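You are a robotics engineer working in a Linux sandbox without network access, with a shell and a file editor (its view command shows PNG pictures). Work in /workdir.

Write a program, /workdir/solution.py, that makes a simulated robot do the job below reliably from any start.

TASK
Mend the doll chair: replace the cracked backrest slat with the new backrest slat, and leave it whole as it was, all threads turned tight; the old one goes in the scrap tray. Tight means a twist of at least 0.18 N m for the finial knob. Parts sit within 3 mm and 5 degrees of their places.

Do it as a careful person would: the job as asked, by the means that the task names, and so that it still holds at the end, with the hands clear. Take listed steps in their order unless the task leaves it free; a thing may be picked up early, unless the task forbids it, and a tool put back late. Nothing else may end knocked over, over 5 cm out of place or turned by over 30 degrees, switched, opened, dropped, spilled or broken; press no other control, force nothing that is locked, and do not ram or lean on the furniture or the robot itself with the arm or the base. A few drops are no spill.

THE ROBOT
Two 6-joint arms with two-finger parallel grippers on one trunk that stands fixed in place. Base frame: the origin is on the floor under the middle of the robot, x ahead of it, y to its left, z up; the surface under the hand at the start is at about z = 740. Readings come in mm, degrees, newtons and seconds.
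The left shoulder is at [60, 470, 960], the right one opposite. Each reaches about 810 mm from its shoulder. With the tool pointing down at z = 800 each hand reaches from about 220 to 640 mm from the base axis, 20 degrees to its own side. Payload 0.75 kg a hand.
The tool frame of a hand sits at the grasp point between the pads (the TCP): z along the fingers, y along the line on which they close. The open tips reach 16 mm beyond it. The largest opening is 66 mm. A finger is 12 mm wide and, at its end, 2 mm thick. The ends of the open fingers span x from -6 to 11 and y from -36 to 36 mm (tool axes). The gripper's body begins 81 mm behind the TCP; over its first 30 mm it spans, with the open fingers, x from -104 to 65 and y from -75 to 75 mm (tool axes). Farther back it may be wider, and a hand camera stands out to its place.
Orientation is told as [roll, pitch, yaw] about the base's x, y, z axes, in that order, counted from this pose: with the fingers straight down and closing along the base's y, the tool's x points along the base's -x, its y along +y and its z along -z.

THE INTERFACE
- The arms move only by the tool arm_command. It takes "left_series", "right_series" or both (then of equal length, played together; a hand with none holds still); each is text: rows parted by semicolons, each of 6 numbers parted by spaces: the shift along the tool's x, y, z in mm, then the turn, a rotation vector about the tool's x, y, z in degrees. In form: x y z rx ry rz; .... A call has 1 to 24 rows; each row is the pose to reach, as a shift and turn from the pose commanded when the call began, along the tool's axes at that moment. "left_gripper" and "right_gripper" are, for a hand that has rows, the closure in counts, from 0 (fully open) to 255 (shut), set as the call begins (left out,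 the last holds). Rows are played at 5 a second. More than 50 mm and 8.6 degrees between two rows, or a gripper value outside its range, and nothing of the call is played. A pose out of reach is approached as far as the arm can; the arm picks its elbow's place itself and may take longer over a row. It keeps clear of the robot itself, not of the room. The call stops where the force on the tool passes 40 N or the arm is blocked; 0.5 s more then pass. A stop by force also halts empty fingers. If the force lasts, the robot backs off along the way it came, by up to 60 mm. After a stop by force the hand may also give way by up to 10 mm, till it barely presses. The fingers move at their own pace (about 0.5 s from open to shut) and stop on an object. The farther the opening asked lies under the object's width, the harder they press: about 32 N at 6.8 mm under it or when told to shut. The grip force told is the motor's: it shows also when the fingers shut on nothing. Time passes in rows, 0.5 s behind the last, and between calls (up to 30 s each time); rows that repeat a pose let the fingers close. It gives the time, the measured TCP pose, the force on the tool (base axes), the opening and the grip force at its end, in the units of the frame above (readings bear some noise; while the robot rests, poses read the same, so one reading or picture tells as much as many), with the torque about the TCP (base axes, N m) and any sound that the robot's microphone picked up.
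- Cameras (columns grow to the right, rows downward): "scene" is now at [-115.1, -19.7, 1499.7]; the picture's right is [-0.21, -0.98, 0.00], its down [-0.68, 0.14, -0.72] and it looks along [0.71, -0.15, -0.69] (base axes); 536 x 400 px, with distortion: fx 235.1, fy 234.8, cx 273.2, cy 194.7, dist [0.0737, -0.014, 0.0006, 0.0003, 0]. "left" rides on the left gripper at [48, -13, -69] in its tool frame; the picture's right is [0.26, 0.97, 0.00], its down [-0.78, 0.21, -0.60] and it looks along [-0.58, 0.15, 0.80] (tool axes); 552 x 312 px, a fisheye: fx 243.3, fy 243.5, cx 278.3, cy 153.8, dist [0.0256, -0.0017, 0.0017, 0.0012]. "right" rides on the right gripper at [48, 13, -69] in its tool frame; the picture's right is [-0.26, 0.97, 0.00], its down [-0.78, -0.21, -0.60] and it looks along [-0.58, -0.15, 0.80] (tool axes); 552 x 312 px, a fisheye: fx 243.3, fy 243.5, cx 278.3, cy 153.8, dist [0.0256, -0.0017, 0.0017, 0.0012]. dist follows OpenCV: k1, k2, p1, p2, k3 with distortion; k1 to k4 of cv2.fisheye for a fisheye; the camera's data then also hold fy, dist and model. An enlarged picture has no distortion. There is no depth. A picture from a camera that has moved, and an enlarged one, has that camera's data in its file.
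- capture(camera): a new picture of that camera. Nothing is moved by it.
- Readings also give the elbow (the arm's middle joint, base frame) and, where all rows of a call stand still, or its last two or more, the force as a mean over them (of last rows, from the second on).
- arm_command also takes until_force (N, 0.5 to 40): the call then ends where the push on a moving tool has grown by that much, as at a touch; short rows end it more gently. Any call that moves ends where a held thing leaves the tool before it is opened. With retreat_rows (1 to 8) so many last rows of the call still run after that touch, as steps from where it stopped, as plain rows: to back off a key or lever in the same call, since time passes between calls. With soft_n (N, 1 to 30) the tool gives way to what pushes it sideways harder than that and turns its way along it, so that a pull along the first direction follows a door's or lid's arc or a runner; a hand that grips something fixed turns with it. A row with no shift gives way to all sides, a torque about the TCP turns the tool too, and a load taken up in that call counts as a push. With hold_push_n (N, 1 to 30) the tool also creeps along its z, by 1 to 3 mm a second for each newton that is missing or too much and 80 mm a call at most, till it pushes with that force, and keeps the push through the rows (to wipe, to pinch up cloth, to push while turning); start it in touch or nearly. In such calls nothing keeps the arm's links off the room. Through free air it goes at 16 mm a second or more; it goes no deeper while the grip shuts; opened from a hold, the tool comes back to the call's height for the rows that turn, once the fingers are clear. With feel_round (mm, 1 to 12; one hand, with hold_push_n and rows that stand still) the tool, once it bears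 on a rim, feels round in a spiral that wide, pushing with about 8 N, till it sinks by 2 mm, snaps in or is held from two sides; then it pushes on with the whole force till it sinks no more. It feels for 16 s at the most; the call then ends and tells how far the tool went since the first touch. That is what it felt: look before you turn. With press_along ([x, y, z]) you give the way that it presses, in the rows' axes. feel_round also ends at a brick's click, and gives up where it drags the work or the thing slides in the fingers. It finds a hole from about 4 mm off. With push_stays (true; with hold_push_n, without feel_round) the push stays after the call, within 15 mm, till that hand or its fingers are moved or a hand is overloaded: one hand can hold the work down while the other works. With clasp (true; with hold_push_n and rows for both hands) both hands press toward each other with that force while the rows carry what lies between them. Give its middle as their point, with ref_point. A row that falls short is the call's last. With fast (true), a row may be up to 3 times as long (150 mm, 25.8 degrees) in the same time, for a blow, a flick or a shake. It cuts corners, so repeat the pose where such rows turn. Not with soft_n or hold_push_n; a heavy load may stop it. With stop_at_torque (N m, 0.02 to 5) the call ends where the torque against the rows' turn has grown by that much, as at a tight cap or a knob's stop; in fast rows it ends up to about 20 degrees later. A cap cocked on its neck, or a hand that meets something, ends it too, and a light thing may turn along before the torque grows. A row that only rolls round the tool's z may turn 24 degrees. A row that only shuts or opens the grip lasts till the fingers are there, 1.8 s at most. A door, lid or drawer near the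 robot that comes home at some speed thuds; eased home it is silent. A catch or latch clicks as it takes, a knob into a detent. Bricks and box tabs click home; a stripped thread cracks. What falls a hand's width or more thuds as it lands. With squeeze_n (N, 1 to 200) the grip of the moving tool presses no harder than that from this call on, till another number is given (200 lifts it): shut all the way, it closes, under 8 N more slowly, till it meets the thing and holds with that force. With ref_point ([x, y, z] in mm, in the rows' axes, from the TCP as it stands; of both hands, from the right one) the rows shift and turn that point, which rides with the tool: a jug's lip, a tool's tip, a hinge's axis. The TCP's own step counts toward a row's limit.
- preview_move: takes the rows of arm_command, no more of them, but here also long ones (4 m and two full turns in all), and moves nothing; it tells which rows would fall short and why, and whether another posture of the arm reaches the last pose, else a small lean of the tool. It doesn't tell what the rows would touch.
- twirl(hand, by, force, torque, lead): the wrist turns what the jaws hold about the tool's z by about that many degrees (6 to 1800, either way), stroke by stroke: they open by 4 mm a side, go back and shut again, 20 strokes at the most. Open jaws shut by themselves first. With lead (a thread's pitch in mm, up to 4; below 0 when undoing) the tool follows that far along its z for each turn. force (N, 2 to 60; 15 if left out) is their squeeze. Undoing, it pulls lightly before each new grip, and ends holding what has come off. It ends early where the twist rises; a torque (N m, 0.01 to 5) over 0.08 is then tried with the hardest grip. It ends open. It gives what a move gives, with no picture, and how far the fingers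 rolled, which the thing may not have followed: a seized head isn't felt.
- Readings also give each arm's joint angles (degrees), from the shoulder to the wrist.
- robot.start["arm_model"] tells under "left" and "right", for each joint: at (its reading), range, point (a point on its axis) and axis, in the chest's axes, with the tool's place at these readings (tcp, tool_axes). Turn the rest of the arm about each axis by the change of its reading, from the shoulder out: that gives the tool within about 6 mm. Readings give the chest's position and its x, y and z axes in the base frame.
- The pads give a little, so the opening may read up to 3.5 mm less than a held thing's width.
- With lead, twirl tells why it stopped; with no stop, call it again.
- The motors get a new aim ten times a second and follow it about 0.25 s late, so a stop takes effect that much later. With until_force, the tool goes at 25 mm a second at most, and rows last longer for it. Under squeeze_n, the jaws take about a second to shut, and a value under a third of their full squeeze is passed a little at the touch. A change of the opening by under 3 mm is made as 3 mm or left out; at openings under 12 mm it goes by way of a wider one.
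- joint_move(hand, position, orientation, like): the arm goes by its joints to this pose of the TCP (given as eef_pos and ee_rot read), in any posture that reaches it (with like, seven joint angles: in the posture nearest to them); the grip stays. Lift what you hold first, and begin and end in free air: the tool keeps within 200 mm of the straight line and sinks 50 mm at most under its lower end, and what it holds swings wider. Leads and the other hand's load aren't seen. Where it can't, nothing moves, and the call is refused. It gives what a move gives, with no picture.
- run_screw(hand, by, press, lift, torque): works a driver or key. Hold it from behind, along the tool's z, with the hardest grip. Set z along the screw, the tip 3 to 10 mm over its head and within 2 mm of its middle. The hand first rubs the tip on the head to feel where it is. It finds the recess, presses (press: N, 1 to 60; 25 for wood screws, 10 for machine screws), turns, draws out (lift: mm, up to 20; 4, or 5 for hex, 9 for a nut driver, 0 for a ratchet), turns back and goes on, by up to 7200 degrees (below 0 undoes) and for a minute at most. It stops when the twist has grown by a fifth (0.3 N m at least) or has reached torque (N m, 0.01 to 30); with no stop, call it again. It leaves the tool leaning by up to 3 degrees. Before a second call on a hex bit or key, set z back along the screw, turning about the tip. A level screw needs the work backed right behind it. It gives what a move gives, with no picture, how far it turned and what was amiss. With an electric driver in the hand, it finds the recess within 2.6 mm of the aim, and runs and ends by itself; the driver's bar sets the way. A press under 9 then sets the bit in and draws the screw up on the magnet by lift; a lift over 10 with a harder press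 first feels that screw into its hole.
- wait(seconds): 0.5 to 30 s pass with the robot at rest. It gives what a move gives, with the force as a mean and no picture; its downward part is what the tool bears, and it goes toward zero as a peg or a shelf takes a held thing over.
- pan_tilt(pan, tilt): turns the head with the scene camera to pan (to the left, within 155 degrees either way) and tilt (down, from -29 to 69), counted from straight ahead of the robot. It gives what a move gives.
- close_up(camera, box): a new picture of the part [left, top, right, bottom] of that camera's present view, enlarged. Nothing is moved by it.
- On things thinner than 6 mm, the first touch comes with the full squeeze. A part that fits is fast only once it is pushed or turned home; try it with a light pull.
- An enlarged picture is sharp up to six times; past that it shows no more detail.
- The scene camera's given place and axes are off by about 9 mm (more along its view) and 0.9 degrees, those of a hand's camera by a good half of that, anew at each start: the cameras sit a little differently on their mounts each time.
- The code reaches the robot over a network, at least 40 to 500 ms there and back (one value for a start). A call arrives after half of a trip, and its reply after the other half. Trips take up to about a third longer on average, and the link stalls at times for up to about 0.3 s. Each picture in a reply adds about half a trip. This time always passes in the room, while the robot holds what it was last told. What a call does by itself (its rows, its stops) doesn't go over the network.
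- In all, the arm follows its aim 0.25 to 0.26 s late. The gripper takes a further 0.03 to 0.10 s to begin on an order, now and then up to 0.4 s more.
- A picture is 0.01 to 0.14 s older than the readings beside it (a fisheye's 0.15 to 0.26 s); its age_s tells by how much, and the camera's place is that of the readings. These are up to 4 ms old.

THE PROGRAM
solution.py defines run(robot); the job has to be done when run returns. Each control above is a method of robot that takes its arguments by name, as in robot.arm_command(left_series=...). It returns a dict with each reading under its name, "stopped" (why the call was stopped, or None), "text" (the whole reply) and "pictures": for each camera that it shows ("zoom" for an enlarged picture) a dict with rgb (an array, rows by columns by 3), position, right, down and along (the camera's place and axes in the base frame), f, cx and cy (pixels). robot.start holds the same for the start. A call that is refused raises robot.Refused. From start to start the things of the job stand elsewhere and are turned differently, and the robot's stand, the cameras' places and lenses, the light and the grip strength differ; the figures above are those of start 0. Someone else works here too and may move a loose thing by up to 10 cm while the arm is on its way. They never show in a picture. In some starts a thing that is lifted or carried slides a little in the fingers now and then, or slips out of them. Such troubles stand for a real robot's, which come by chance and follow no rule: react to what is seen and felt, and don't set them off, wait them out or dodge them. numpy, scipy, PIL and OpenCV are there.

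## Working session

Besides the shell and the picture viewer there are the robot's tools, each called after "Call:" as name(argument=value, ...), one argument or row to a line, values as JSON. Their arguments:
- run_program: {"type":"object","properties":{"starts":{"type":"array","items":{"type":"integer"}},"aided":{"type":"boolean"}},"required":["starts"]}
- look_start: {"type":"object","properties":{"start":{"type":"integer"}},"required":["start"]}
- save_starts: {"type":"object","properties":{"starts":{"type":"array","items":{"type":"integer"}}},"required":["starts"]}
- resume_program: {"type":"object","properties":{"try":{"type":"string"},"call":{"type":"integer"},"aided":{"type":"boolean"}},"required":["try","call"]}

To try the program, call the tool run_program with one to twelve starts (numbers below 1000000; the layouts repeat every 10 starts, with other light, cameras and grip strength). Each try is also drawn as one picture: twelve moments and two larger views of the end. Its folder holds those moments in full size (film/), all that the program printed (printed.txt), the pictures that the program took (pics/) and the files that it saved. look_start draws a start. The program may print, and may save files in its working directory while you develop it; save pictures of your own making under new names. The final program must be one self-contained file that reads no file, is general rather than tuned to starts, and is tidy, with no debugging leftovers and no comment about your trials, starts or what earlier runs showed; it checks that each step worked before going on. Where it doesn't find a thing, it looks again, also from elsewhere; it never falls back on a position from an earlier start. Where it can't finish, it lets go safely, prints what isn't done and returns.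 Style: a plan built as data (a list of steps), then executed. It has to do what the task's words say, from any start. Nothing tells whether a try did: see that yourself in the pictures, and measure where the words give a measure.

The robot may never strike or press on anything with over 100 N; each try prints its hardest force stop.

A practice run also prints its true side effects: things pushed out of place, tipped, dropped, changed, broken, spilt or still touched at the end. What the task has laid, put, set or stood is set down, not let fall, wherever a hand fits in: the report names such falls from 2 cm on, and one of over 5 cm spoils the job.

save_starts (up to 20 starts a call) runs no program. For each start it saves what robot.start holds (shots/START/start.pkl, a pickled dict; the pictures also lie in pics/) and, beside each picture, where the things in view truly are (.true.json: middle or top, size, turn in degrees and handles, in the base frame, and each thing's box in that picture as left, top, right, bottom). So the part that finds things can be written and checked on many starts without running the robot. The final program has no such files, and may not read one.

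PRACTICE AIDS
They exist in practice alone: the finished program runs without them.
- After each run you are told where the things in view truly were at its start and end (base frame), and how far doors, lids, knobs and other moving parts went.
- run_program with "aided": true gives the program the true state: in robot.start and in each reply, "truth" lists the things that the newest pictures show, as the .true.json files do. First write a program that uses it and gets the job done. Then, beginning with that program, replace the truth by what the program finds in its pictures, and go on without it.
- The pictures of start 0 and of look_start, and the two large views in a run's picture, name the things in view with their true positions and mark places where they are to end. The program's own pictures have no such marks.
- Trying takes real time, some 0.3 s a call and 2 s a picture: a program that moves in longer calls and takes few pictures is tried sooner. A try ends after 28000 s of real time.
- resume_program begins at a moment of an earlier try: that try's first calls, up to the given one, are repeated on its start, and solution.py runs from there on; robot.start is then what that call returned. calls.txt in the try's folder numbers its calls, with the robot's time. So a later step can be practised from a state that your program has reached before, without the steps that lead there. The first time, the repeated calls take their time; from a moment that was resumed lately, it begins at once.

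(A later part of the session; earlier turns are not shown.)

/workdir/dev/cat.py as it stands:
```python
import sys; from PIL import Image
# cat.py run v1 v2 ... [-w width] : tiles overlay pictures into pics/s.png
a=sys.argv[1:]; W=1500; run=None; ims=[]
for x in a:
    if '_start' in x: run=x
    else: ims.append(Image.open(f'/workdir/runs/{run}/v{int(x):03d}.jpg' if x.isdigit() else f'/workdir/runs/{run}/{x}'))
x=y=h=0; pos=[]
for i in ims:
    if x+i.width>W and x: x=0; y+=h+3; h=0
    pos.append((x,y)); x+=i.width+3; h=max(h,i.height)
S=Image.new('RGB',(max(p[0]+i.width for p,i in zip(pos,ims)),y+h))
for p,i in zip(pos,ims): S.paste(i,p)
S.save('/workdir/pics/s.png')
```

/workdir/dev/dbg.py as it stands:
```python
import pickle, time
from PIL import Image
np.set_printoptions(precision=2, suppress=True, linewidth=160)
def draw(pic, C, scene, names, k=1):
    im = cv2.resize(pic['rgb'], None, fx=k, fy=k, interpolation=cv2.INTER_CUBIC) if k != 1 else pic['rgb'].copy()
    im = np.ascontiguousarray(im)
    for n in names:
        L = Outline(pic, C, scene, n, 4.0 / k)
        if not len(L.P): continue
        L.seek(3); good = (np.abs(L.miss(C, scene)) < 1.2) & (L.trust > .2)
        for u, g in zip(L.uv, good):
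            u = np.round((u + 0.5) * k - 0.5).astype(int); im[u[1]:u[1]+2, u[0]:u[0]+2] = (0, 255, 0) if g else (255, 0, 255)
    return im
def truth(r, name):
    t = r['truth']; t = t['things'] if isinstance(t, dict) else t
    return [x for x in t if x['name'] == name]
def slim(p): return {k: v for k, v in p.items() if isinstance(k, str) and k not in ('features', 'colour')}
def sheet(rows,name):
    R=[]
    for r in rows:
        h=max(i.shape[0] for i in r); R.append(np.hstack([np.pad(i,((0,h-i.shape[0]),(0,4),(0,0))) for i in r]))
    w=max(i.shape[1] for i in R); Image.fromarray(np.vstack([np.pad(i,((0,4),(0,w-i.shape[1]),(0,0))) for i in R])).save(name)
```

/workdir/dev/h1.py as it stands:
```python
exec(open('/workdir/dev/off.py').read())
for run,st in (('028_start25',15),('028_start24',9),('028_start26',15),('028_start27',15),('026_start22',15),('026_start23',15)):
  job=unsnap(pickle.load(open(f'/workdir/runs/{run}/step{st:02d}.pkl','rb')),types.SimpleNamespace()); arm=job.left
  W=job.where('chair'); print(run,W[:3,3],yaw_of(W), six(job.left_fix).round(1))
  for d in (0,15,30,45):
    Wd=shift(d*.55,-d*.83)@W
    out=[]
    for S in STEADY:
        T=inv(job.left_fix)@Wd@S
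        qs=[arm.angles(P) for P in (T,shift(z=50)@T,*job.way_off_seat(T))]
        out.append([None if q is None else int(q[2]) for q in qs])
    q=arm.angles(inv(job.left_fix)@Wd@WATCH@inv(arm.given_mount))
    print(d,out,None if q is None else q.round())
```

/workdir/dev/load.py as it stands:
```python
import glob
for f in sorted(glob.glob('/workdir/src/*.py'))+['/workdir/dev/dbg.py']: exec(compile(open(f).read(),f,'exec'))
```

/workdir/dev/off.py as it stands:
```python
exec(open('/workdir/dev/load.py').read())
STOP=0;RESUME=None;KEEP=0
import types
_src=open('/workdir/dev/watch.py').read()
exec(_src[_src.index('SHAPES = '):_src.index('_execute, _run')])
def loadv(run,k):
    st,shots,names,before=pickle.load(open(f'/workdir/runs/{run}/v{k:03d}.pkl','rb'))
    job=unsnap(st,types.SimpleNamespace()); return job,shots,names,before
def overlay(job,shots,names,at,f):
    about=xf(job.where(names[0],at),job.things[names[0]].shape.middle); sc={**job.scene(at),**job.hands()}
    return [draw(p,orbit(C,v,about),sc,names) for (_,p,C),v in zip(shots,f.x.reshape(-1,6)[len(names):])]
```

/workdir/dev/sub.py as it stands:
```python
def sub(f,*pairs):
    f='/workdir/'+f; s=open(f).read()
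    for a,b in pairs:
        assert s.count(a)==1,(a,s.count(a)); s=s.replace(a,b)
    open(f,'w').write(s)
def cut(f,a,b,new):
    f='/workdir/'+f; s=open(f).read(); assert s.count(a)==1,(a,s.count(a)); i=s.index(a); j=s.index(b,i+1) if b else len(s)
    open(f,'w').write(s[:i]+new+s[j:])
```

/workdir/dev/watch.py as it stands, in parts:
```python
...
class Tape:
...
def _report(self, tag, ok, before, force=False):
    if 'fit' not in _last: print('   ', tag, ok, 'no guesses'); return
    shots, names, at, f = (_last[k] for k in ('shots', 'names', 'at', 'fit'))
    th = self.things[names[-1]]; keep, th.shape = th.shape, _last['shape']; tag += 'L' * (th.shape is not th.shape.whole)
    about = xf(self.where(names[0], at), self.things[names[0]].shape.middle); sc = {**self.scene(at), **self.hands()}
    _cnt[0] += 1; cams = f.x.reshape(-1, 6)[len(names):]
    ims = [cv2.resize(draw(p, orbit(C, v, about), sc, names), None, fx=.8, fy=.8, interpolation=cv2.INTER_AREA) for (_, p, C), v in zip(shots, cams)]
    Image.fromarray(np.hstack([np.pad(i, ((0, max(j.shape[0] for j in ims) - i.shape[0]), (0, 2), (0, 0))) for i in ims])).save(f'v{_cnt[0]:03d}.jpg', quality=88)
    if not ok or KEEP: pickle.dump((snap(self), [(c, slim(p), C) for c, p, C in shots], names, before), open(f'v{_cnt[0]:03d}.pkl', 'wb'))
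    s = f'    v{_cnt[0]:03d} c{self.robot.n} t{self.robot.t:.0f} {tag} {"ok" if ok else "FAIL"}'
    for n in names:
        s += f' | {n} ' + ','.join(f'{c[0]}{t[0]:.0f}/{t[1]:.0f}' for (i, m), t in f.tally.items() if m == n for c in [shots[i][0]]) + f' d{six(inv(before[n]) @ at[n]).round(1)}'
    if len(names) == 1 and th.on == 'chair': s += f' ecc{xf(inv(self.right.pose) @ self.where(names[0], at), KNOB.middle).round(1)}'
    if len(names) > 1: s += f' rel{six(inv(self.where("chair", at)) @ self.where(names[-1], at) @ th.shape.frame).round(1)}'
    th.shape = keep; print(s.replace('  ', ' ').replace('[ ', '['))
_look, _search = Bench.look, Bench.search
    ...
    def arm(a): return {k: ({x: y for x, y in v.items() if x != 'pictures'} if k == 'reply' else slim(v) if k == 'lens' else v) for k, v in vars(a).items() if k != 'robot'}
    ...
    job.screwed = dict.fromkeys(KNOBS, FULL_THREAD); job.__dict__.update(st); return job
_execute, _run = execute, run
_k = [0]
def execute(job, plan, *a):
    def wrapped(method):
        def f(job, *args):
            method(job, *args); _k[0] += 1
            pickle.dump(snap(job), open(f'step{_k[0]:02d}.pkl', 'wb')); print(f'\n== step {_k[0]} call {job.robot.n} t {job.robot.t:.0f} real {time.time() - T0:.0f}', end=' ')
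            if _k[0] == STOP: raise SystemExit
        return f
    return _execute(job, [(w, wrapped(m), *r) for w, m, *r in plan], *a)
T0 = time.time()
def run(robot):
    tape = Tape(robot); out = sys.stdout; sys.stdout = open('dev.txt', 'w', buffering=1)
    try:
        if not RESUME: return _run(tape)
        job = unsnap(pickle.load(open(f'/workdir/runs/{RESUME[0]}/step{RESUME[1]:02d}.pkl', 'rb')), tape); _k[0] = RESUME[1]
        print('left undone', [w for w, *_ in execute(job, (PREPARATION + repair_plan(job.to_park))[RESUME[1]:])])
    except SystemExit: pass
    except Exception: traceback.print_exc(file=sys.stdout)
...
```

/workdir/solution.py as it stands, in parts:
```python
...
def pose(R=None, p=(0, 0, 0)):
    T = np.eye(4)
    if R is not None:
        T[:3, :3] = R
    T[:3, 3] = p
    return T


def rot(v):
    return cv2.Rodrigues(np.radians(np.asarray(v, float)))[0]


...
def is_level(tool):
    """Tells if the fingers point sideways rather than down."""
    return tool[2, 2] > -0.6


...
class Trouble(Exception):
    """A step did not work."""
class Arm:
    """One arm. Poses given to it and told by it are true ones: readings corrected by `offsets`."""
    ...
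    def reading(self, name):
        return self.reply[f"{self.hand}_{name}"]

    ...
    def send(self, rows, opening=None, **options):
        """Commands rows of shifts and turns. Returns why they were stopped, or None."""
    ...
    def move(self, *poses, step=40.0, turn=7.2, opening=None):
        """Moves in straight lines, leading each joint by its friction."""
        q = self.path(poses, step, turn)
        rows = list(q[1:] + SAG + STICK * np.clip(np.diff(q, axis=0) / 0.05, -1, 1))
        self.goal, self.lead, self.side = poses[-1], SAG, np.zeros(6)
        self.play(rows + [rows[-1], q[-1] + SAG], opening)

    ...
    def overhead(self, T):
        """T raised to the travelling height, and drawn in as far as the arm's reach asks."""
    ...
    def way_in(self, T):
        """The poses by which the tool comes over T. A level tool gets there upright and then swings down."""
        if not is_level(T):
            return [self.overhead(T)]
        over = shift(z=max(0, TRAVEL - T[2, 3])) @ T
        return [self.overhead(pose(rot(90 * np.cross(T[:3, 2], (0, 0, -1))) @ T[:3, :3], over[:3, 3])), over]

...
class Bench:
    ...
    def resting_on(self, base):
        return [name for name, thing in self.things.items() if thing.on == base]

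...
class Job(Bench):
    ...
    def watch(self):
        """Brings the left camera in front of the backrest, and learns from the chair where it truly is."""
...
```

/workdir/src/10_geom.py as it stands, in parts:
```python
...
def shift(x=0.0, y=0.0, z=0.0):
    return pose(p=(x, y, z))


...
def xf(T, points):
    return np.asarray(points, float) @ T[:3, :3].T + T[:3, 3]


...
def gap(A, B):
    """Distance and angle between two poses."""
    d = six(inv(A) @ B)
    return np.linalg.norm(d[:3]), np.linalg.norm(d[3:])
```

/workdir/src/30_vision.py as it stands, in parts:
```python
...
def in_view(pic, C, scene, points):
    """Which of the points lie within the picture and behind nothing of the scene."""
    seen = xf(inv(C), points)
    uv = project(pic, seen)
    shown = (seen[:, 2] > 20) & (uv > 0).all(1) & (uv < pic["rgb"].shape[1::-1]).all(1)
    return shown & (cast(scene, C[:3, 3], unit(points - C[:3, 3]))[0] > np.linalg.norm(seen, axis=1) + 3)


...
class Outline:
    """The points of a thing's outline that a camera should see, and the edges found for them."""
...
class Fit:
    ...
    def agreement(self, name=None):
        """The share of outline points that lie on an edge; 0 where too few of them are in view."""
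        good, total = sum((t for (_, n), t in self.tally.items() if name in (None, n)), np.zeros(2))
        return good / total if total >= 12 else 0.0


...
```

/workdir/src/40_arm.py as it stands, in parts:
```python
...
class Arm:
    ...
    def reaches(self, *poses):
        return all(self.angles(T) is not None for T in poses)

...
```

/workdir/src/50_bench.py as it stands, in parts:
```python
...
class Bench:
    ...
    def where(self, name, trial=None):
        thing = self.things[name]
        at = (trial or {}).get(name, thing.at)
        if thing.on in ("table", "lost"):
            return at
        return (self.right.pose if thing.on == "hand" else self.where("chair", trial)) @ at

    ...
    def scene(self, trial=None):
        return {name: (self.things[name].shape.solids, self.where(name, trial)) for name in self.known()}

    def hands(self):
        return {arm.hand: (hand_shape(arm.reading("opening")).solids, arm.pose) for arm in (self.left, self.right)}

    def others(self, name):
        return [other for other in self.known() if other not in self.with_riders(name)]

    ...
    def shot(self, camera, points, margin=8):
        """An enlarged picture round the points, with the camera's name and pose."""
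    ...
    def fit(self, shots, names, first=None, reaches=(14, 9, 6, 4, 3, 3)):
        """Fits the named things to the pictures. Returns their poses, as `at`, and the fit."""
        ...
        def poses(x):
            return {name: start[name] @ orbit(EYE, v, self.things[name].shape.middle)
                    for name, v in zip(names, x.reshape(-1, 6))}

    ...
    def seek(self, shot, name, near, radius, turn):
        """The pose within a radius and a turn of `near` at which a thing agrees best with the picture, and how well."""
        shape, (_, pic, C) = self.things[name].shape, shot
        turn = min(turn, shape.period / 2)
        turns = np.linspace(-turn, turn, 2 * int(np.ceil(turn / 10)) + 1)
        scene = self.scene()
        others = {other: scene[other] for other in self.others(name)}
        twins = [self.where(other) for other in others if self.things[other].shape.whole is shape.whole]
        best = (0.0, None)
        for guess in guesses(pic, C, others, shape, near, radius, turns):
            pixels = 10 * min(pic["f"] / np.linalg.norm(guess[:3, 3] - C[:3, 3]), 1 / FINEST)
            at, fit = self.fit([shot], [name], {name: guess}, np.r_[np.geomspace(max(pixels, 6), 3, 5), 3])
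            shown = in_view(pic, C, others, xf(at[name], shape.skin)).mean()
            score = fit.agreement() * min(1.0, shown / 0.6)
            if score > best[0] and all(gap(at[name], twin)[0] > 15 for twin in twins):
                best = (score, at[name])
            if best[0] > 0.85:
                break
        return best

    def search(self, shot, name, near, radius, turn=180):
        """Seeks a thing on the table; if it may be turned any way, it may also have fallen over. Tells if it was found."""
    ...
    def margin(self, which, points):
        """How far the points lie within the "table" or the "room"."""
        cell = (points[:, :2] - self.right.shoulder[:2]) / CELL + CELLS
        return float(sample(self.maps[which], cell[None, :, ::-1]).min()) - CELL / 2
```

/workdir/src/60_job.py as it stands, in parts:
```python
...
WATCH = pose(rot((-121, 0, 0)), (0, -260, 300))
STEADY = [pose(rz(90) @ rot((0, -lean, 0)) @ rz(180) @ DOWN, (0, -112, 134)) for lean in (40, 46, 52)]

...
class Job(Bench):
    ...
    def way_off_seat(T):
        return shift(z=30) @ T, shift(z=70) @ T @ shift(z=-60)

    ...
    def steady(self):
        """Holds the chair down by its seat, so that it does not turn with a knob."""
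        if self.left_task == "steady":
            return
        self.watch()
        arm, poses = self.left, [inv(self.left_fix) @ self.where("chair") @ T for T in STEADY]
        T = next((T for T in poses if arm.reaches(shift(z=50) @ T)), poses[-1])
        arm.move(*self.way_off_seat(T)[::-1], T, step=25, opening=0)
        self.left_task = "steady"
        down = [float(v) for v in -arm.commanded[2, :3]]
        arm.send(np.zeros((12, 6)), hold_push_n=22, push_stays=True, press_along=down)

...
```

```bash
cd /workdir; python3 - <<'E'
exec(open('dev/sub.py').read())
sub('src/60_job.py',
('''(0, -112, 134)) for lean in (40, 46, 52)]''','''(x, -112, 134))
          for x, lean in ((0, 40), (15, 46), (30, 50), (45, 52))]'''),
('''if arm.reaches(shift(z=50) @ T)), poses[-1])''','''if arm.reaches(shift(z=50) @ T, *self.way_off_seat(T))), poses[-1])'''))
E
python3 dev/h1.py | head -15
```

```text
028_start25 [ 379.78 -154.88  740.29] 162.54225996907647 [-51.   70.3  12.4   2.6   1.7  -0.3]
0 [[37, 29, 33, 32], [51, 47, 49, 51], [60, 57, 58, 61], [66, 64, 65, 68]] [ 31.  49.  67. 103.  81.  44.]
15 [[None, None, None, None], [42, 36, 39, 42], [53, 49, 51, 54], [60, 57, 59, 62]] [ 32.  52.  62. 103.  80.  47.]
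30 [[None, None, None, None], [29, 16, 24, 29], [44, 40, 42, 46], [53, 50, 51, 56]] [ 32.  55.  55. 103.  79.  50.]
45 [[None, None, None, None], [None, None, None, None], [32, 25, 29, 36], [44, 41, 42, 48]] [ 33.  59.  48. 102.  78.  54.]
028_start24 [ 383.75 -150.12  738.05] 165.39052407252197 [ 26.4 -62.2  10.1  -2.8  -0.4   4.2]
0 [[58, 54, 56, 53], [67, 65, 66, 65], [74, 72, 73, 74], [80, 78, 79, 80]] [ 33.  43.  81. 100.  80.  42.]
15 [[50, 46, 48, 46], [61, 59, 60, 60], [69, 67, 68, 69], [75, 73, 74, 75]] [ 33.  45.  76. 100.  79.  44.]
30 [[41, 36, 39, 36], [55, 51, 53, 53], [63, 61, 62, 63], [70, 68, 69, 70]] [ 34.  48.  71. 100.  78.  46.]
45 [[28, 15, 23, 16], [46, 43, 45, 45], [57, 54, 55, 57], [64, 62, 63, 65]] [ 35.  50.  66. 100.  77.  48.]
028_start26 [ 380.38 -154.51  739.33] 160.92040210469045 [-21.   17.7 -14.6   1.7   0.1   1.6]
0 [[42, 35, 39, 32], [55, 50, 52, 50], [63, 60, 61, 61], [69, 67, 68, 68]] [ 29.  49.  65. 100.  85.  49.]
15 [[30, None, 23, None], [47, 41, 44, 42], [56, 53, 55, 54], [64, 61, 62, 62]] [ 30.  52.  59. 100.  84.  52.]
30 [[None, None, None, None], [36, 29, 33, 30], [49, 45, 47, 47], [57, 54, 55, 56]] [ 31.  55.  53. 100.  83.  55.]
45 [[None, None, None, None], [None, None, None, None], [39, 34, 36, 37], [50, 46, 48, 49]] [ 31.  59.  45. 100.  82.  59.]
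```

```bash
cd /workdir; python3 - <<'E'
exec(open('dev/sub.py').read())
sub('dev/watch.py',
('''_execute, _run = execute, run
''','''_execute, _run = execute, run
_travel = Arm.travel; _job = [None]
def travel_(self, T, *a, **k):
    job = _job[0]; held = job.resting_on('hand') if job and self.hand == 'right' else []
    for d in list(DROPS):
        step, frac, tilt, low = d
        if held and _k[0] + 1 == step and not is_level(self.goal) and (frac < 0 or self.goal[2, 3] < 1040):
            DROPS.remove(d); A = self.overhead(self.goal); B = self.way_in(T)[0]
            P = A.copy(); P[:3, 3] += abs(frac) * (B[:3, 3] - A[:3, 3]); P[2, 3] -= low
            self.move(A, P, step=30)
            if tilt:
                try: self.move(P @ pose(rot((tilt, 0, 0))))
                except Trouble: self.move(P @ pose(rot((-tilt, 0, 0))))
            self.send(np.zeros((3, 6)), self.reading('opening') + 12); self.send(np.zeros((4, 6)), 0); self.move(P)
            print('   DEV DROP', held, 'at', P[:3, 3].round()); raise Trouble('dev drop')
    return _travel(self, T, *a, **k)
Arm.travel = travel_
'''),
('''def execute(job, plan, *a):
''','''def execute(job, plan, *a):
    _job[0] = job
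'''))
E
cat > mk.sh <<'E'
#!/bin/bash
# [DROPS='[(step,frac,tilt,low)]'] mk.sh STOP [RESUME_RUN STEP] : builds the development version
cd /workdir; R=None; [ -n "$2" ] && R="('$2',$3)"
(cat src/*.py dev/dbg.py; echo "STOP=${1:-0}; RESUME=$R; KEEP=${KEEP:-1}; DROPS=${DROPS:-[]}"; cat dev/watch.py) > solution.py; python3 -c "import solution"
E
sed -i 's/^STOP=0;RESUME=None;KEEP=0/STOP=0;RESUME=None;KEEP=0;DROPS=[]/' dev/off.py
DROPS='[(12,0.0,35,100)]' ./mk.sh 12 028_start26 11
```

```text
(no output)
```

Call:
resume_program(
  try="028_start26",
  call=225,
  aided=true,
)

```text
start 26: the program ran to its end; ended at 540 s after 28 calls; force stops 0; side effects: none; picture: runs/029_start26/film.png
truly, at the start (base frame, mm): doll chair middle [360.0, -76.0, 864.0], turned -98.0 degrees; backrest slat middle [296.0, -308.0, 763.0], turned -70.0 degrees; backrest slat middle [423.0, -85.0, 937.0], turned -98.0 degrees; crest rail middle [423.0, -85.0, 977.0], turned -98.0 degrees; finial knob middle [434.0, -11.0, 998.0], turned -98.0 degrees; finial knob middle [413.0, -159.0, 998.0], turned -98.0 degrees; cracked backrest slat middle [423.0, -85.0, 891.0], turned -98.0 degrees; doll scrap top [481.0, -325.0, 744.0], turned -71.0 degrees; long spacer middle [346.0, 444.0, 750.0], turned 1.0 degrees; long spacer middle [348.0, 373.0, 750.0], turned -180.0 degrees
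truly, at the end (base frame, mm): doll chair middle [413.0, -104.0, 864.0], turned 164.0 degrees; backrest slat middle [269.0, -319.0, 746.0], turned -74.0 degrees; backrest slat middle [516.0, -480.0, 763.0], turned 179.0 degrees; crest rail middle [514.0, -540.0, 756.0], turned 179.0 degrees; finial knob middle [334.0, -535.0, 757.0], turned 157.0 degrees; finial knob middle [396.0, -477.0, 757.0], turned 111.0 degrees; cracked backrest slat middle [483.0, -323.0, 767.0], turned -161.0 degrees; doll scrap top [481.0, -325.0, 744.0], turned -71.0 degrees; short spacer middle [414.0, 301.0, 750.0], turned 2.0 degrees; short spacer middle [506.0, 302.0, 750.0], turned -1.0 degrees; scrap tray middle [481.0, -325.0, 755.0], turned -71.0 degrees; short spacer middle [322.0, 302.0, 750.0], turned 0.0 degrees; short spacer middle [596.0, 301.0, 750.0], turned -2.0 degrees; long spacer middle [484.0, 372.0, 750.0], turned -1.0 degrees; long spacer middle [348.0, 373.0, 750.0], turned -180.0 degrees; short spacer middle [596.0, 372.0, 750.0], turned 1.0 degrees
steps 11
```

```bash
cd /workdir; cut -c1-260 runs/029_start26/dev.txt
```

```text
  v001 c227 t482 search15 ok | new slat r75/76 d[1.4 0.2 0.3 -0.  0. -0.2]
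  v002 c230 t487 look ok | new slat r159/184 d[-0.3 1.4 -0.3 0.2 -0.1 -0.1]
     settle 1 [ 0.2  1.4  1.   0.5 -0.2  0. ];     sink [-0.6  3.3  1.3  0.6 -0.3 -0.3] F [0.2, 0.4, 0.1]
   [call 237 t 504.3   heard: thud ]
   DEV DROP ['new slat'] at [ 289. -292.  960.]
could not fit the new slat: dev drop
    sight left 0.85
  v003 c251 t532 look FAIL | chair r164/167,s193/214,l122/135 d[0.1 -0.1 0.1 -0.  0.2 0. ] | new slat r35/86,s2/26,l4/74 d[1.  2.2 -4.5 1.1 -0.2 -0.2] rel[1.  2.2 123.5  1.1 -0.2 -0.2]
Traceback (most recent call last):
  File "solution.py", line 1826, in run
    print('left undone', [w for w, *_ in execute(job, (PREPARATION + repair_plan(job.to_park))[RESUME[1]:])])
                                         ~~~~~~~^^^^^^^^^^^^^^^^^^^^^^^^^^^^^^^^^^^^^^^^^^^^^^^^^^^^^^^^^^^
  File "solution.py", line 1819, in execute
    return _execute(job, [(w, wrapped(m), *r) for w, m, *r in plan], *a)
  File "solution.py", line 1669, in execute
    if attempt(job, words, method, *arguments):
       ~~~~~~~^^^^^^^^^^^^^^^^^^^^^^^^^^^^^^^^
  File "solution.py", line 1658, in attempt
    method(job, *arguments)
    ~~~~~~^^^^^^^^^^^^^^^^^
  File "solution.py", line 1815, in f
    method(job, *args); _k[0] += 1
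    ~~~~~~^^^^^^^^^^^^
  File "solution.py", line 1494, in mount
    self.pick(name)
    ~~~~~~~~~^^^^^^
  File "solution.py", line 1337, in pick
    self.sight(name, tool)
    ~~~~~~~~~~^^^^^^^^^^^^
  File "solution.py", line 1069, in sight
    if self.search(shot, name, last, 15, 15) or self.search(shot, name, last, 140):
       ~~~~~~~~~~~^^^^^^^^^^^^^^^^^^^^^^^^^^
  File "solution.py", line 1754, in search_
    if not ok or radius > 20 or shot[0] != 'scene': _report(self, f'search{radius}', ok, before)
                                                    ~~~~~~~^^^^^^^^^^^^^^^^^^^^^^^^^^^^^^^^^^^^^
  File "solution.py", line 1740, in _report
    ims = [cv2.resize(draw(p, orbit(C, v, about), sc, names), None, fx=.8, fy=.8, interpolation=cv2.INTER_AREA) for (_, p, C), v in zip(shots, cams)]
                      ~~~~^^^^^^^^^^^^^^^^^^^^^^^^^^^^^^^^^^
  File "solution.py", line 1694, in draw
    L = Outline(pic, C, scene, n, 4.0 / k)
  File "solution.py", line 331, in __init__
    solids, T = scene[name]
                ~~~~~^^^^^^
KeyError: 'new slat'
```

```bash
cd /workdir; python3 - <<'E'
exec(open('dev/sub.py').read())
sub('dev/watch.py',
('''keep, th.shape = th.shape, _last['shape'];''','''keep, th.shape = th.shape, _last['shape']; keep_on = th.on; th.on = 'table' if th.on == 'lost' else th.on;'''),
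('''    th.shape = keep; print''','''    th.shape = keep; th.on = keep_on; print'''))
E
DROPS='[(12,0.0,35,100)]' ./mk.sh 12 028_start26 11
```

```text
(no output)
```

Call:
resume_program(
  try="028_start26",
  call=225,
  aided=true,
)

```text
start 26: the program ran to its end; ended at 652 s after 68 calls; force stops 0; side effects: doll lower on the floor; picture: runs/030_start26/film.png
truly, at the start (base frame, mm): doll chair middle [360.0, -76.0, 864.0], turned -98.0 degrees; backrest slat middle [296.0, -308.0, 763.0], turned -70.0 degrees; backrest slat middle [423.0, -85.0, 937.0], turned -98.0 degrees; crest rail middle [423.0, -85.0, 977.0], turned -98.0 degrees; finial knob middle [434.0, -11.0, 998.0], turned -98.0 degrees; finial knob middle [413.0, -159.0, 998.0], turned -98.0 degrees; cracked backrest slat middle [423.0, -85.0, 891.0], turned -98.0 degrees; doll scrap top [481.0, -325.0, 744.0], turned -71.0 degrees; long spacer middle [346.0, 444.0, 750.0], turned 1.0 degrees; long spacer middle [348.0, 373.0, 750.0], turned -180.0 degrees
truly, at the end (base frame, mm): doll chair middle [413.0, -104.0, 864.0], turned 164.0 degrees; backrest slat middle [378.0, -336.0, 6.0], turned 72.0 degrees; backrest slat middle [516.0, -480.0, 763.0], turned 179.0 degrees; crest rail middle [514.0, -540.0, 756.0], turned 179.0 degrees; finial knob middle [334.0, -535.0, 757.0], turned 157.0 degrees; finial knob middle [396.0, -477.0, 757.0], turned 111.0 degrees; cracked backrest slat middle [483.0, -323.0, 767.0], turned -161.0 degrees; doll scrap top [481.0, -325.0, 744.0], turned -71.0 degrees; long spacer middle [348.0, 373.0, 750.0], turned -180.0 degrees; short spacer middle [322.0, 302.0, 750.0], turned 0.0 degrees; long spacer middle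 [346.0, 444.0, 750.0], turned 1.0 degrees; short spacer middle [414.0, 301.0, 750.0], turned 2.0 degrees; scrap tray middle [481.0, -325.0, 755.0], turned -71.0 degrees; long spacer middle [484.0, 372.0, 750.0], turned -1.0 degrees; long spacer middle [482.0, 443.0, 750.0], turned 179.0 degrees; short spacer middle [506.0, 302.0, 750.0], turned -1.0 degrees
steps 11
```

```bash
cd /workdir; cut -c1-260 runs/030_start26/dev.txt
```

```text
  v001 c227 t482 search15 ok | new slat r75/76 d[1.3 0.2 0.4 -0.  0. -0.2]
  v002 c230 t486 look ok | new slat r160/183 d[0.1 1.4 -0.4 0.2 -0.1 -0. ]
     settle 1 [-0.2  1.8  0.7  0.5 -0.  -0.3];     sink [ 0.4  2.7  1.9  0.6 -0.3 -0.3] F [0.7, 0.2, 1.6]
   [call 237 t 504.3   heard: thud, thud ]
   DEV DROP ['new slat'] at [ 289. -292.  960.]
could not fit the new slat: dev drop
    sight left 0.85
  v003 c251 t532 look FAIL | chair r162/167,s187/214,l124/136 d[-0.2 0. -0.1 0.  0.2 0.1] | new slat r35/89,s0/25,l9/76 d[1.3 2.1 -1.6 1.1 -0.8 -0.3] rel[1.3  2.1 126.4  1.1 -0.8 -0.3]
  v004 c253 t540 search15 FAIL | new slat r31/71 d[15.2 -48.7 -0.1 -0.1  0. -18.6]
  v005 c253 t540 search140L FAIL | new slat r33/75 d[ 4.5 -120.9  0.   0.   0.  -20.6]
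  v006 c255 t547 search380 ok | new slat s17/17 d[237.3 144.3 -0.  -0.  -0.  68.1]
  v007 c258 t559 search15 FAIL | new slat r22/56 d[8.4 -51.1  0.  -0.1 -0.  21.9]
  v008 c258 t559 search140 FAIL | new slat r34/57 d[-10.7 35.9  0.1 -0.  -0.  32. ]
  v009 c261 t568 search380 ok | new slat s17/17 d[-238.3  8.8  -0.  -0.  -0.  21.2]
could not fit the new slat: the hand's camera does not recognise the new slat
    sight left 0.86
  v010 c272 t596 search15 FAIL | new slat r22/56 d[10.3 -49.8  0.  -0.1 -0.  22. ]
  v011 c272 t596 search140 FAIL | new slat r30/52 d[91.9 78.9 0.1 0.1 0. 29. ]
  v012 c275 t605 search380 ok | new slat s17/17 d[-238.1  9.  -0.  -0.  -0.  21.2]
  v013 c278 t617 search15 FAIL | new slat r22/56 d[12.8 -48.5  0.  -0.1 -0.  21.9]
  v014 c278 t617 search140 ok | new slat r34/56 d[59.6 62.5 0.1 0.1 -0. 29.6]
could not fit the new slat: the right arm does not reach over [ 806. -520.  824.]
    sight left 0.82
could not fit the new slat: the right arm does not reach over [ 828. -517.  784.]
left undone ['fit the new slat', 'put the sound slat back', 'put the rail back', 'put the right knob back', 'tighten the right knob', 'put the left knob back', 'tighten the left knob', 'put the chair back where it stood', 'clear the hands']
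```

```bash
cd /workdir; python3 dev/cat.py 030_start26 6 8 14 5
```

```text
(no output)
```

View /workdir/pics/s.png

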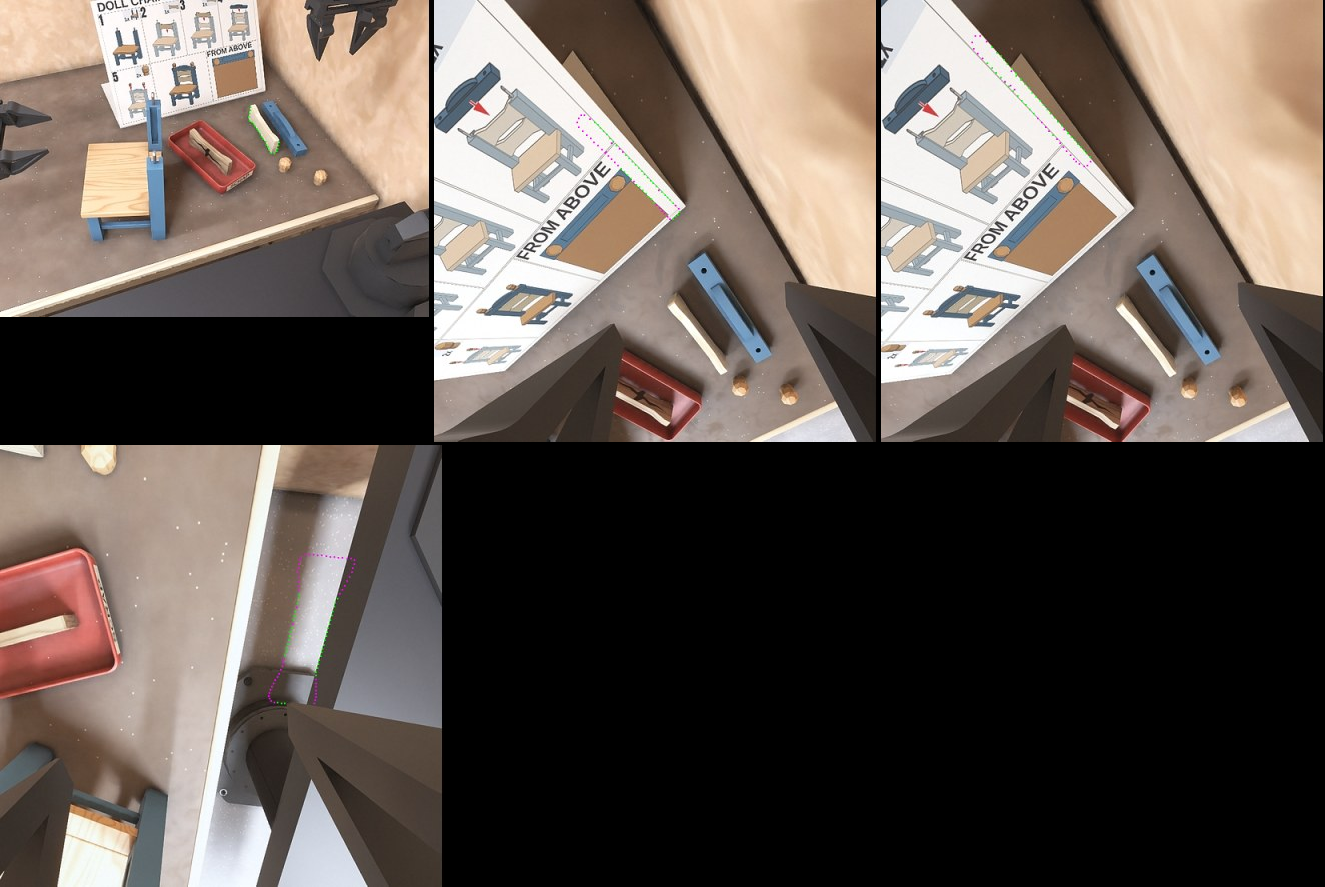

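```bash
cd /workdir; cat > dev/h2.py <<'E'
exec(open('/workdir/dev/off.py').read())
import re,sys
for run in sys.argv[1:]:
  for l in open(f'/workdir/runs/{run}/dev.txt'):
    m=re.search(r'v(\d+) c\d+ t\d+ (search\S+) (ok) \| (.*?) d\[',l)
    if not m: continue
    job,shots,names,before=loadv(run,int(m.group(1))); n=names[0]; _,pic,C=shots[0]
    sc={**job.scene(),**job.hands()}; sh=job.things[n].shape
    a=len(Outline(pic,C,sc,n).P); b=len(Outline(pic,C,{n:sc[n]},n).P)
    oth={o:sc[o] for o in job.others(n)}
    print(run,m.group(1),m.group(2),m.group(4),'ratio %.2f'%(a/b),'frame %.2f'%in_view(pic,C,{},xf(job.where(n),sh.skin)).mean(),'shown %.2f'%in_view(pic,C,oth,xf(job.where(n),sh.skin)).mean(), 'margin',round(job.margin('table',job.where(n)[None,:3,3])) if job.maps else '')
E
python3 dev/h2.py 030_start26 028_start25 028_start26 028_start27 028_start24
```

```text
030_start26 001 search15 new slat r75/76 ratio 1.00 frame 1.00 shown 1.00 margin 34
030_start26 006 search380 new slat s17/17 ratio 1.00 frame 1.00 shown 1.00 margin -23
030_start26 009 search380 new slat s17/17 ratio 1.00 frame 1.00 shown 1.00 margin -23
030_start26 012 search380 new slat s17/17 ratio 1.00 frame 1.00 shown 1.00 margin -23
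030_start26 014 search140 new slat r34/56 ratio 1.00 frame 1.00 shown 1.00 margin -70
028_start25 001 search380 chair s100/100 ratio 0.84 frame 1.00 shown 1.00 margin 
028_start25 002 search380 tray s51/61 ratio 1.00 frame 1.00 shown 1.00 margin 
028_start25 003 search380 new slat s36/36 ratio 1.00 frame 1.00 shown 1.00 margin 
028_start25 042 search260 chair r44/53 ratio 1.00 frame 0.38 shown 0.33 margin 193
028_start25 045 search380 sound slat s34/34 ratio 0.66 frame 1.00 shown 0.87 margin -22
028_start25 048 search380 sound slat s34/34 ratio 0.66 frame 1.00 shown 0.87 margin -22
028_start25 050 search380 chair s121/131 ratio 1.00 frame 1.00 shown 1.00 margin 140
028_start25 058 search15 tray r39/41 ratio 0.41 frame 1.00 shown 0.51 margin 203
028_start25 061 search15 new slat r76/78 ratio 1.00 frame 1.00 shown 1.00 margin 43
028_start25 067 search15 sound slat r69/70 ratio 1.00 frame 1.00 shown 1.00 margin 95
028_start25 073 search15 rail r80/80 ratio 1.00 frame 1.00 shown 1.00 margin 121
028_start25 079 search15 right knob r29/38 ratio 1.00 frame 1.00 shown 1.00 margin 93
028_start26 001 search380 chair s93/97 ratio 0.78 frame 1.00 shown 1.00 margin 
028_start26 002 search380 tray s58/67 ratio 1.00 frame 1.00 shown 1.00 margin 
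028_start26 003 search380 new slat s36/36 ratio 1.00 frame 1.00 shown 1.00 margin 
028_start26 041 search15 tray r50/53 ratio 0.41 frame 1.00 shown 0.51 margin 180
028_start26 044 search15 new slat r75/76 ratio 1.00 frame 1.00 shown 1.00 margin 34
028_start26 050 search15 sound slat r71/71 ratio 1.00 frame 1.00 shown 1.00 margin 151
028_start26 056 search15 rail r80/80 ratio 1.00 frame 1.00 shown 1.00 margin 112
028_start26 062 search15 right knob r31/36 ratio 1.00 frame 1.00 shown 1.00 margin 140
028_start26 078 search15 left knob r32/37 ratio 1.00 frame 1.00 shown 1.00 margin 80
028_start27 001 search380 chair s116/117 ratio 0.84 frame 1.00 shown 1.00 margin 
028_start27 002 search380 tray s53/65 ratio 1.00 frame 1.00 shown 1.00 margin 
028_start27 003 search380 new slat s36/36 ratio 1.00 frame 1.00 shown 1.00 margin 
028_start27 041 search15 tray r41/50 ratio 0.38 frame 1.00 shown 0.52 margin 208
028_start27 044 search15 new slat r71/71 ratio 1.00 frame 1.00 shown 1.00 margin 66
028_start27 050 search15 sound slat r68/70 ratio 1.00 frame 1.00 shown 1.00 margin 92
028_start27 056 search15 rail r78/78 ratio 1.00 frame 1.00 shown 1.00 margin 105
028_start27 062 search15 right knob r29/35 ratio 1.00 frame 1.00 shown 1.00 margin 170
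028_start27 080 search15 left knob r33/37 ratio 1.00 frame 1.00 shown 1.00 margin 152
028_start27 097 search140 tray s48/59 ratio 0.91 frame 1.00 shown 0.88 margin 192
028_start24 001 search380 chair s93/110 ratio 0.84 frame 1.00 shown 1.00 margin 
028_start24 002 search380 tray s54/62 ratio 1.00 frame 1.00 shown 1.00 margin 
028_start24 003 search380 new slat s33/34 ratio 1.00 frame 1.00 shown 1.00 margin 
```

```bash
cd /workdir; python3 - <<'E'
exec(open('dev/sub.py').read())
sub('src/50_bench.py',
('''        others = {other: scene[other] for other in self.others(name)}
        twins''','''        others = {other: scene[other] for other in self.others(name)}
        standing = {other: scene[other] for other in others if self.things[other].on != "hand"}
        twins'''),
('''            shown = in_view(pic, C, others, xf(at[name], shape.skin)).mean()
            score = fit.agreement() * min(1.0, shown / 0.6)
            if score > best[0] and all(gap(at[name], twin)[0] > 15 for twin in twins):
                best = (score, at[name])
''','''            T = at[name]
            score = fit.agreement() * min(1.0, in_view(pic, C, standing, xf(T, shape.skin)).mean() / 0.6)
            on_table = not self.maps or self.margin("table", T[None, :3, 3]) > -10
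            if score > best[0] and on_table and all(gap(T, twin)[0] > 15 for twin in twins):
                best = (score, T)
'''))
sub('dev/watch.py',
('''    if not ok or radius > 20 or shot[0] != 'scene': _report''','''    if ok: _last.clear(); self.fit([shot], [name], None, (3,))
    if not ok or radius > 20 or shot[0] != 'scene': _report'''))
E
DROPS='[(12,0.25,-40,170)]' ./mk.sh 12 028_start26 11
```

```text
(no output)
```

Call:
resume_program(
  try="028_start26",
  call=225,
  aided=true,
)

```text
start 26: the program ran to its end; ended at 667 s after 79 calls; force stops 0; side effects: none; picture: runs/031_start26/film.png
truly, at the start (base frame, mm): doll chair middle [360.0, -76.0, 864.0], turned -98.0 degrees; backrest slat middle [296.0, -308.0, 763.0], turned -70.0 degrees; backrest slat middle [423.0, -85.0, 937.0], turned -98.0 degrees; crest rail middle [423.0, -85.0, 977.0], turned -98.0 degrees; finial knob middle [434.0, -11.0, 998.0], turned -98.0 degrees; finial knob middle [413.0, -159.0, 998.0], turned -98.0 degrees; cracked backrest slat middle [423.0, -85.0, 891.0], turned -98.0 degrees; doll scrap top [481.0, -325.0, 744.0], turned -71.0 degrees; long spacer middle [346.0, 444.0, 750.0], turned 1.0 degrees; long spacer middle [348.0, 373.0, 750.0], turned -180.0 degrees
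truly, at the end (base frame, mm): doll chair middle [413.0, -104.0, 864.0], turned 164.0 degrees; backrest slat middle [386.0, -267.0, 746.0], turned 12.0 degrees; backrest slat middle [516.0, -480.0, 763.0], turned 179.0 degrees; crest rail middle [514.0, -540.0, 756.0], turned 179.0 degrees; finial knob middle [334.0, -535.0, 757.0], turned 157.0 degrees; finial knob middle [396.0, -477.0, 757.0], turned 111.0 degrees; cracked backrest slat middle [483.0, -323.0, 767.0], turned -161.0 degrees; doll scrap top [481.0, -325.0, 744.0], turned -71.0 degrees; short spacer middle [414.0, 301.0, 750.0], turned 2.0 degrees; short spacer middle [506.0, 302.0, 750.0], turned -1.0 degrees; scrap tray middle [481.0, -325.0, 755.0], turned -71.0 degrees; short spacer middle [322.0, 302.0, 750.0], turned 0.0 degrees; short spacer middle [596.0, 301.0, 750.0], turned -2.0 degrees; long spacer middle [484.0, 372.0, 750.0], turned -1.0 degrees; long spacer middle [348.0, 373.0, 750.0], turned -180.0 degrees; short spacer middle [596.0, 372.0, 750.0], turned 1.0 degrees
steps 11
```

```bash
cd /workdir; cut -c1-260 runs/031_start26/dev.txt
```

```text
  v001 c227 t482 search15 ok | new slat r75/76 d[1.2 0.2 0.6 -0.  0.1 -0.2]
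  v002 c230 t487 look ok | new slat r157/184 d[-0.1 1.5 -0.4 0.2 -0.2 -0. ]
     settle 1 [-0.3  1.8  0.8  0.5 -0.4  0.1];     sink [-1.5  3.6  1.5  0.6 -0.   0.1] F [0.0, 0.4, 1.6]
   [call 237 t 504.9   heard: thud ]
   DEV DROP ['new slat'] at [ 313. -257.  890.]
could not fit the new slat: dev drop
    sight left 0.83
  v003 c251 t534 look FAIL | chair r163/168,s193/214,l121/135 d[-0.4 -0.1 -0.1 0.  0.2 0. ] | new slat r35/89,s0/27,l8/77 d[0.8 2.1 -1.3 1. -0.2 -0.2] rel[0.8  2.1 126.7  1.  -0.2 -0.2]
  v004 c253 t540 search15 FAIL | new slat r22/75 d[12.1 32. -0. -0. -0. 10.6]
  v005 c253 t540 search140L ok | new slat r76/84 d[3.8 24.8 -0.2 0.6 0.4 10.7]
  v006 c256 t547 lookL ok | new slat r177/182 d[-0.4 -1.2 -0.8 -0.1 0.6 -0.2]
     settle 1 [ 0.8  0.9  2.5  0.2 -0.3 -0.3];     sink [ 0.4  1.   2.8  0.2 -0.6 -0.5] F [1.1, -0.2, 1.5]
    sight right 0.95
  v007 c266 t567 lookL FAIL | chair r63/69,s165/178,l128/144 d[-0.2 0. -0.1 0.1 0.  0. ] | new slat r30/143,s71/87,l45/77 d[1.4 0.1 -5.8 -0.3 -0.9 -0.6] rel[1.9 -6.2 274.6  0.1 -0.2 -0.1]
could not fit the new slat: the chair or the new slat is not where it should be
    sight left 0.84
    sight right 0.88
  v008 c279 t602 lookL FAIL | chair r62/69,s167/179,l129/146 d[-0.2 0.5 -0.3 0.1 -0. -0. ] | new slat r25/137,s74/88,l44/76 d[2.3 -0.2 -5.1 -0.1 -1.4 -0.6] rel[2.4 -6.4 275.9  0.  0.  0.7]
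could not fit the new slat: the chair or the new slat is not where it should be
   [call 283 t 621.2 STOP stopped in row 5 (right hand): the held thing left the tool; the commanded pose is now the measured one heard: thud | stopped in row 5 (right hand): the held thing left the tool; the commanded pose is now the measured one ]
could not see how things stand: the right arm was stopped: stopped in row 5 (right hand): the held thing left the tool; the commanded pose is now the measured one
    sight left 0.78
    sight right 0.94
  v009 c291 t634 lookL FAIL | chair r90/92,s179/194,l140/154 d[-0.1 -0.1 -0. -0.  0.1 -0. ] | new slat r9/106,s21/85,l6/72 d[-0.1 -0.2 -0.6 -0. -5.9 0.4] rel[-1.5 -1.3 276.4  0.1  0.9  4.8]
could not fit the new slat: the chair or the new slat is not where it should be
    sight left 0.83
  v010 c304 t666 look FAIL | chair r159/177,s190/214,l127/137 d[-0.2 -0.3 -0.1 -0.1 0.2 -0. ] | new slat r36/88,s0/25,l11/74 d[0.9 2.3 -3.6 1.2 -0.8 -0.3] rel[0.9  2.3 124.4  1.2 -0.8 -0.3]
left undone ['fit the new slat', 'put the sound slat back', 'put the rail back', 'put the right knob back', 'tighten the right knob', 'put the left knob back', 'tighten the left knob', 'put the chair back where it stood', 'clear the hands']
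```

```bash
cd /workdir; python3 dev/cat.py 031_start26 5 6 7 8
```

```text
(no output)
```

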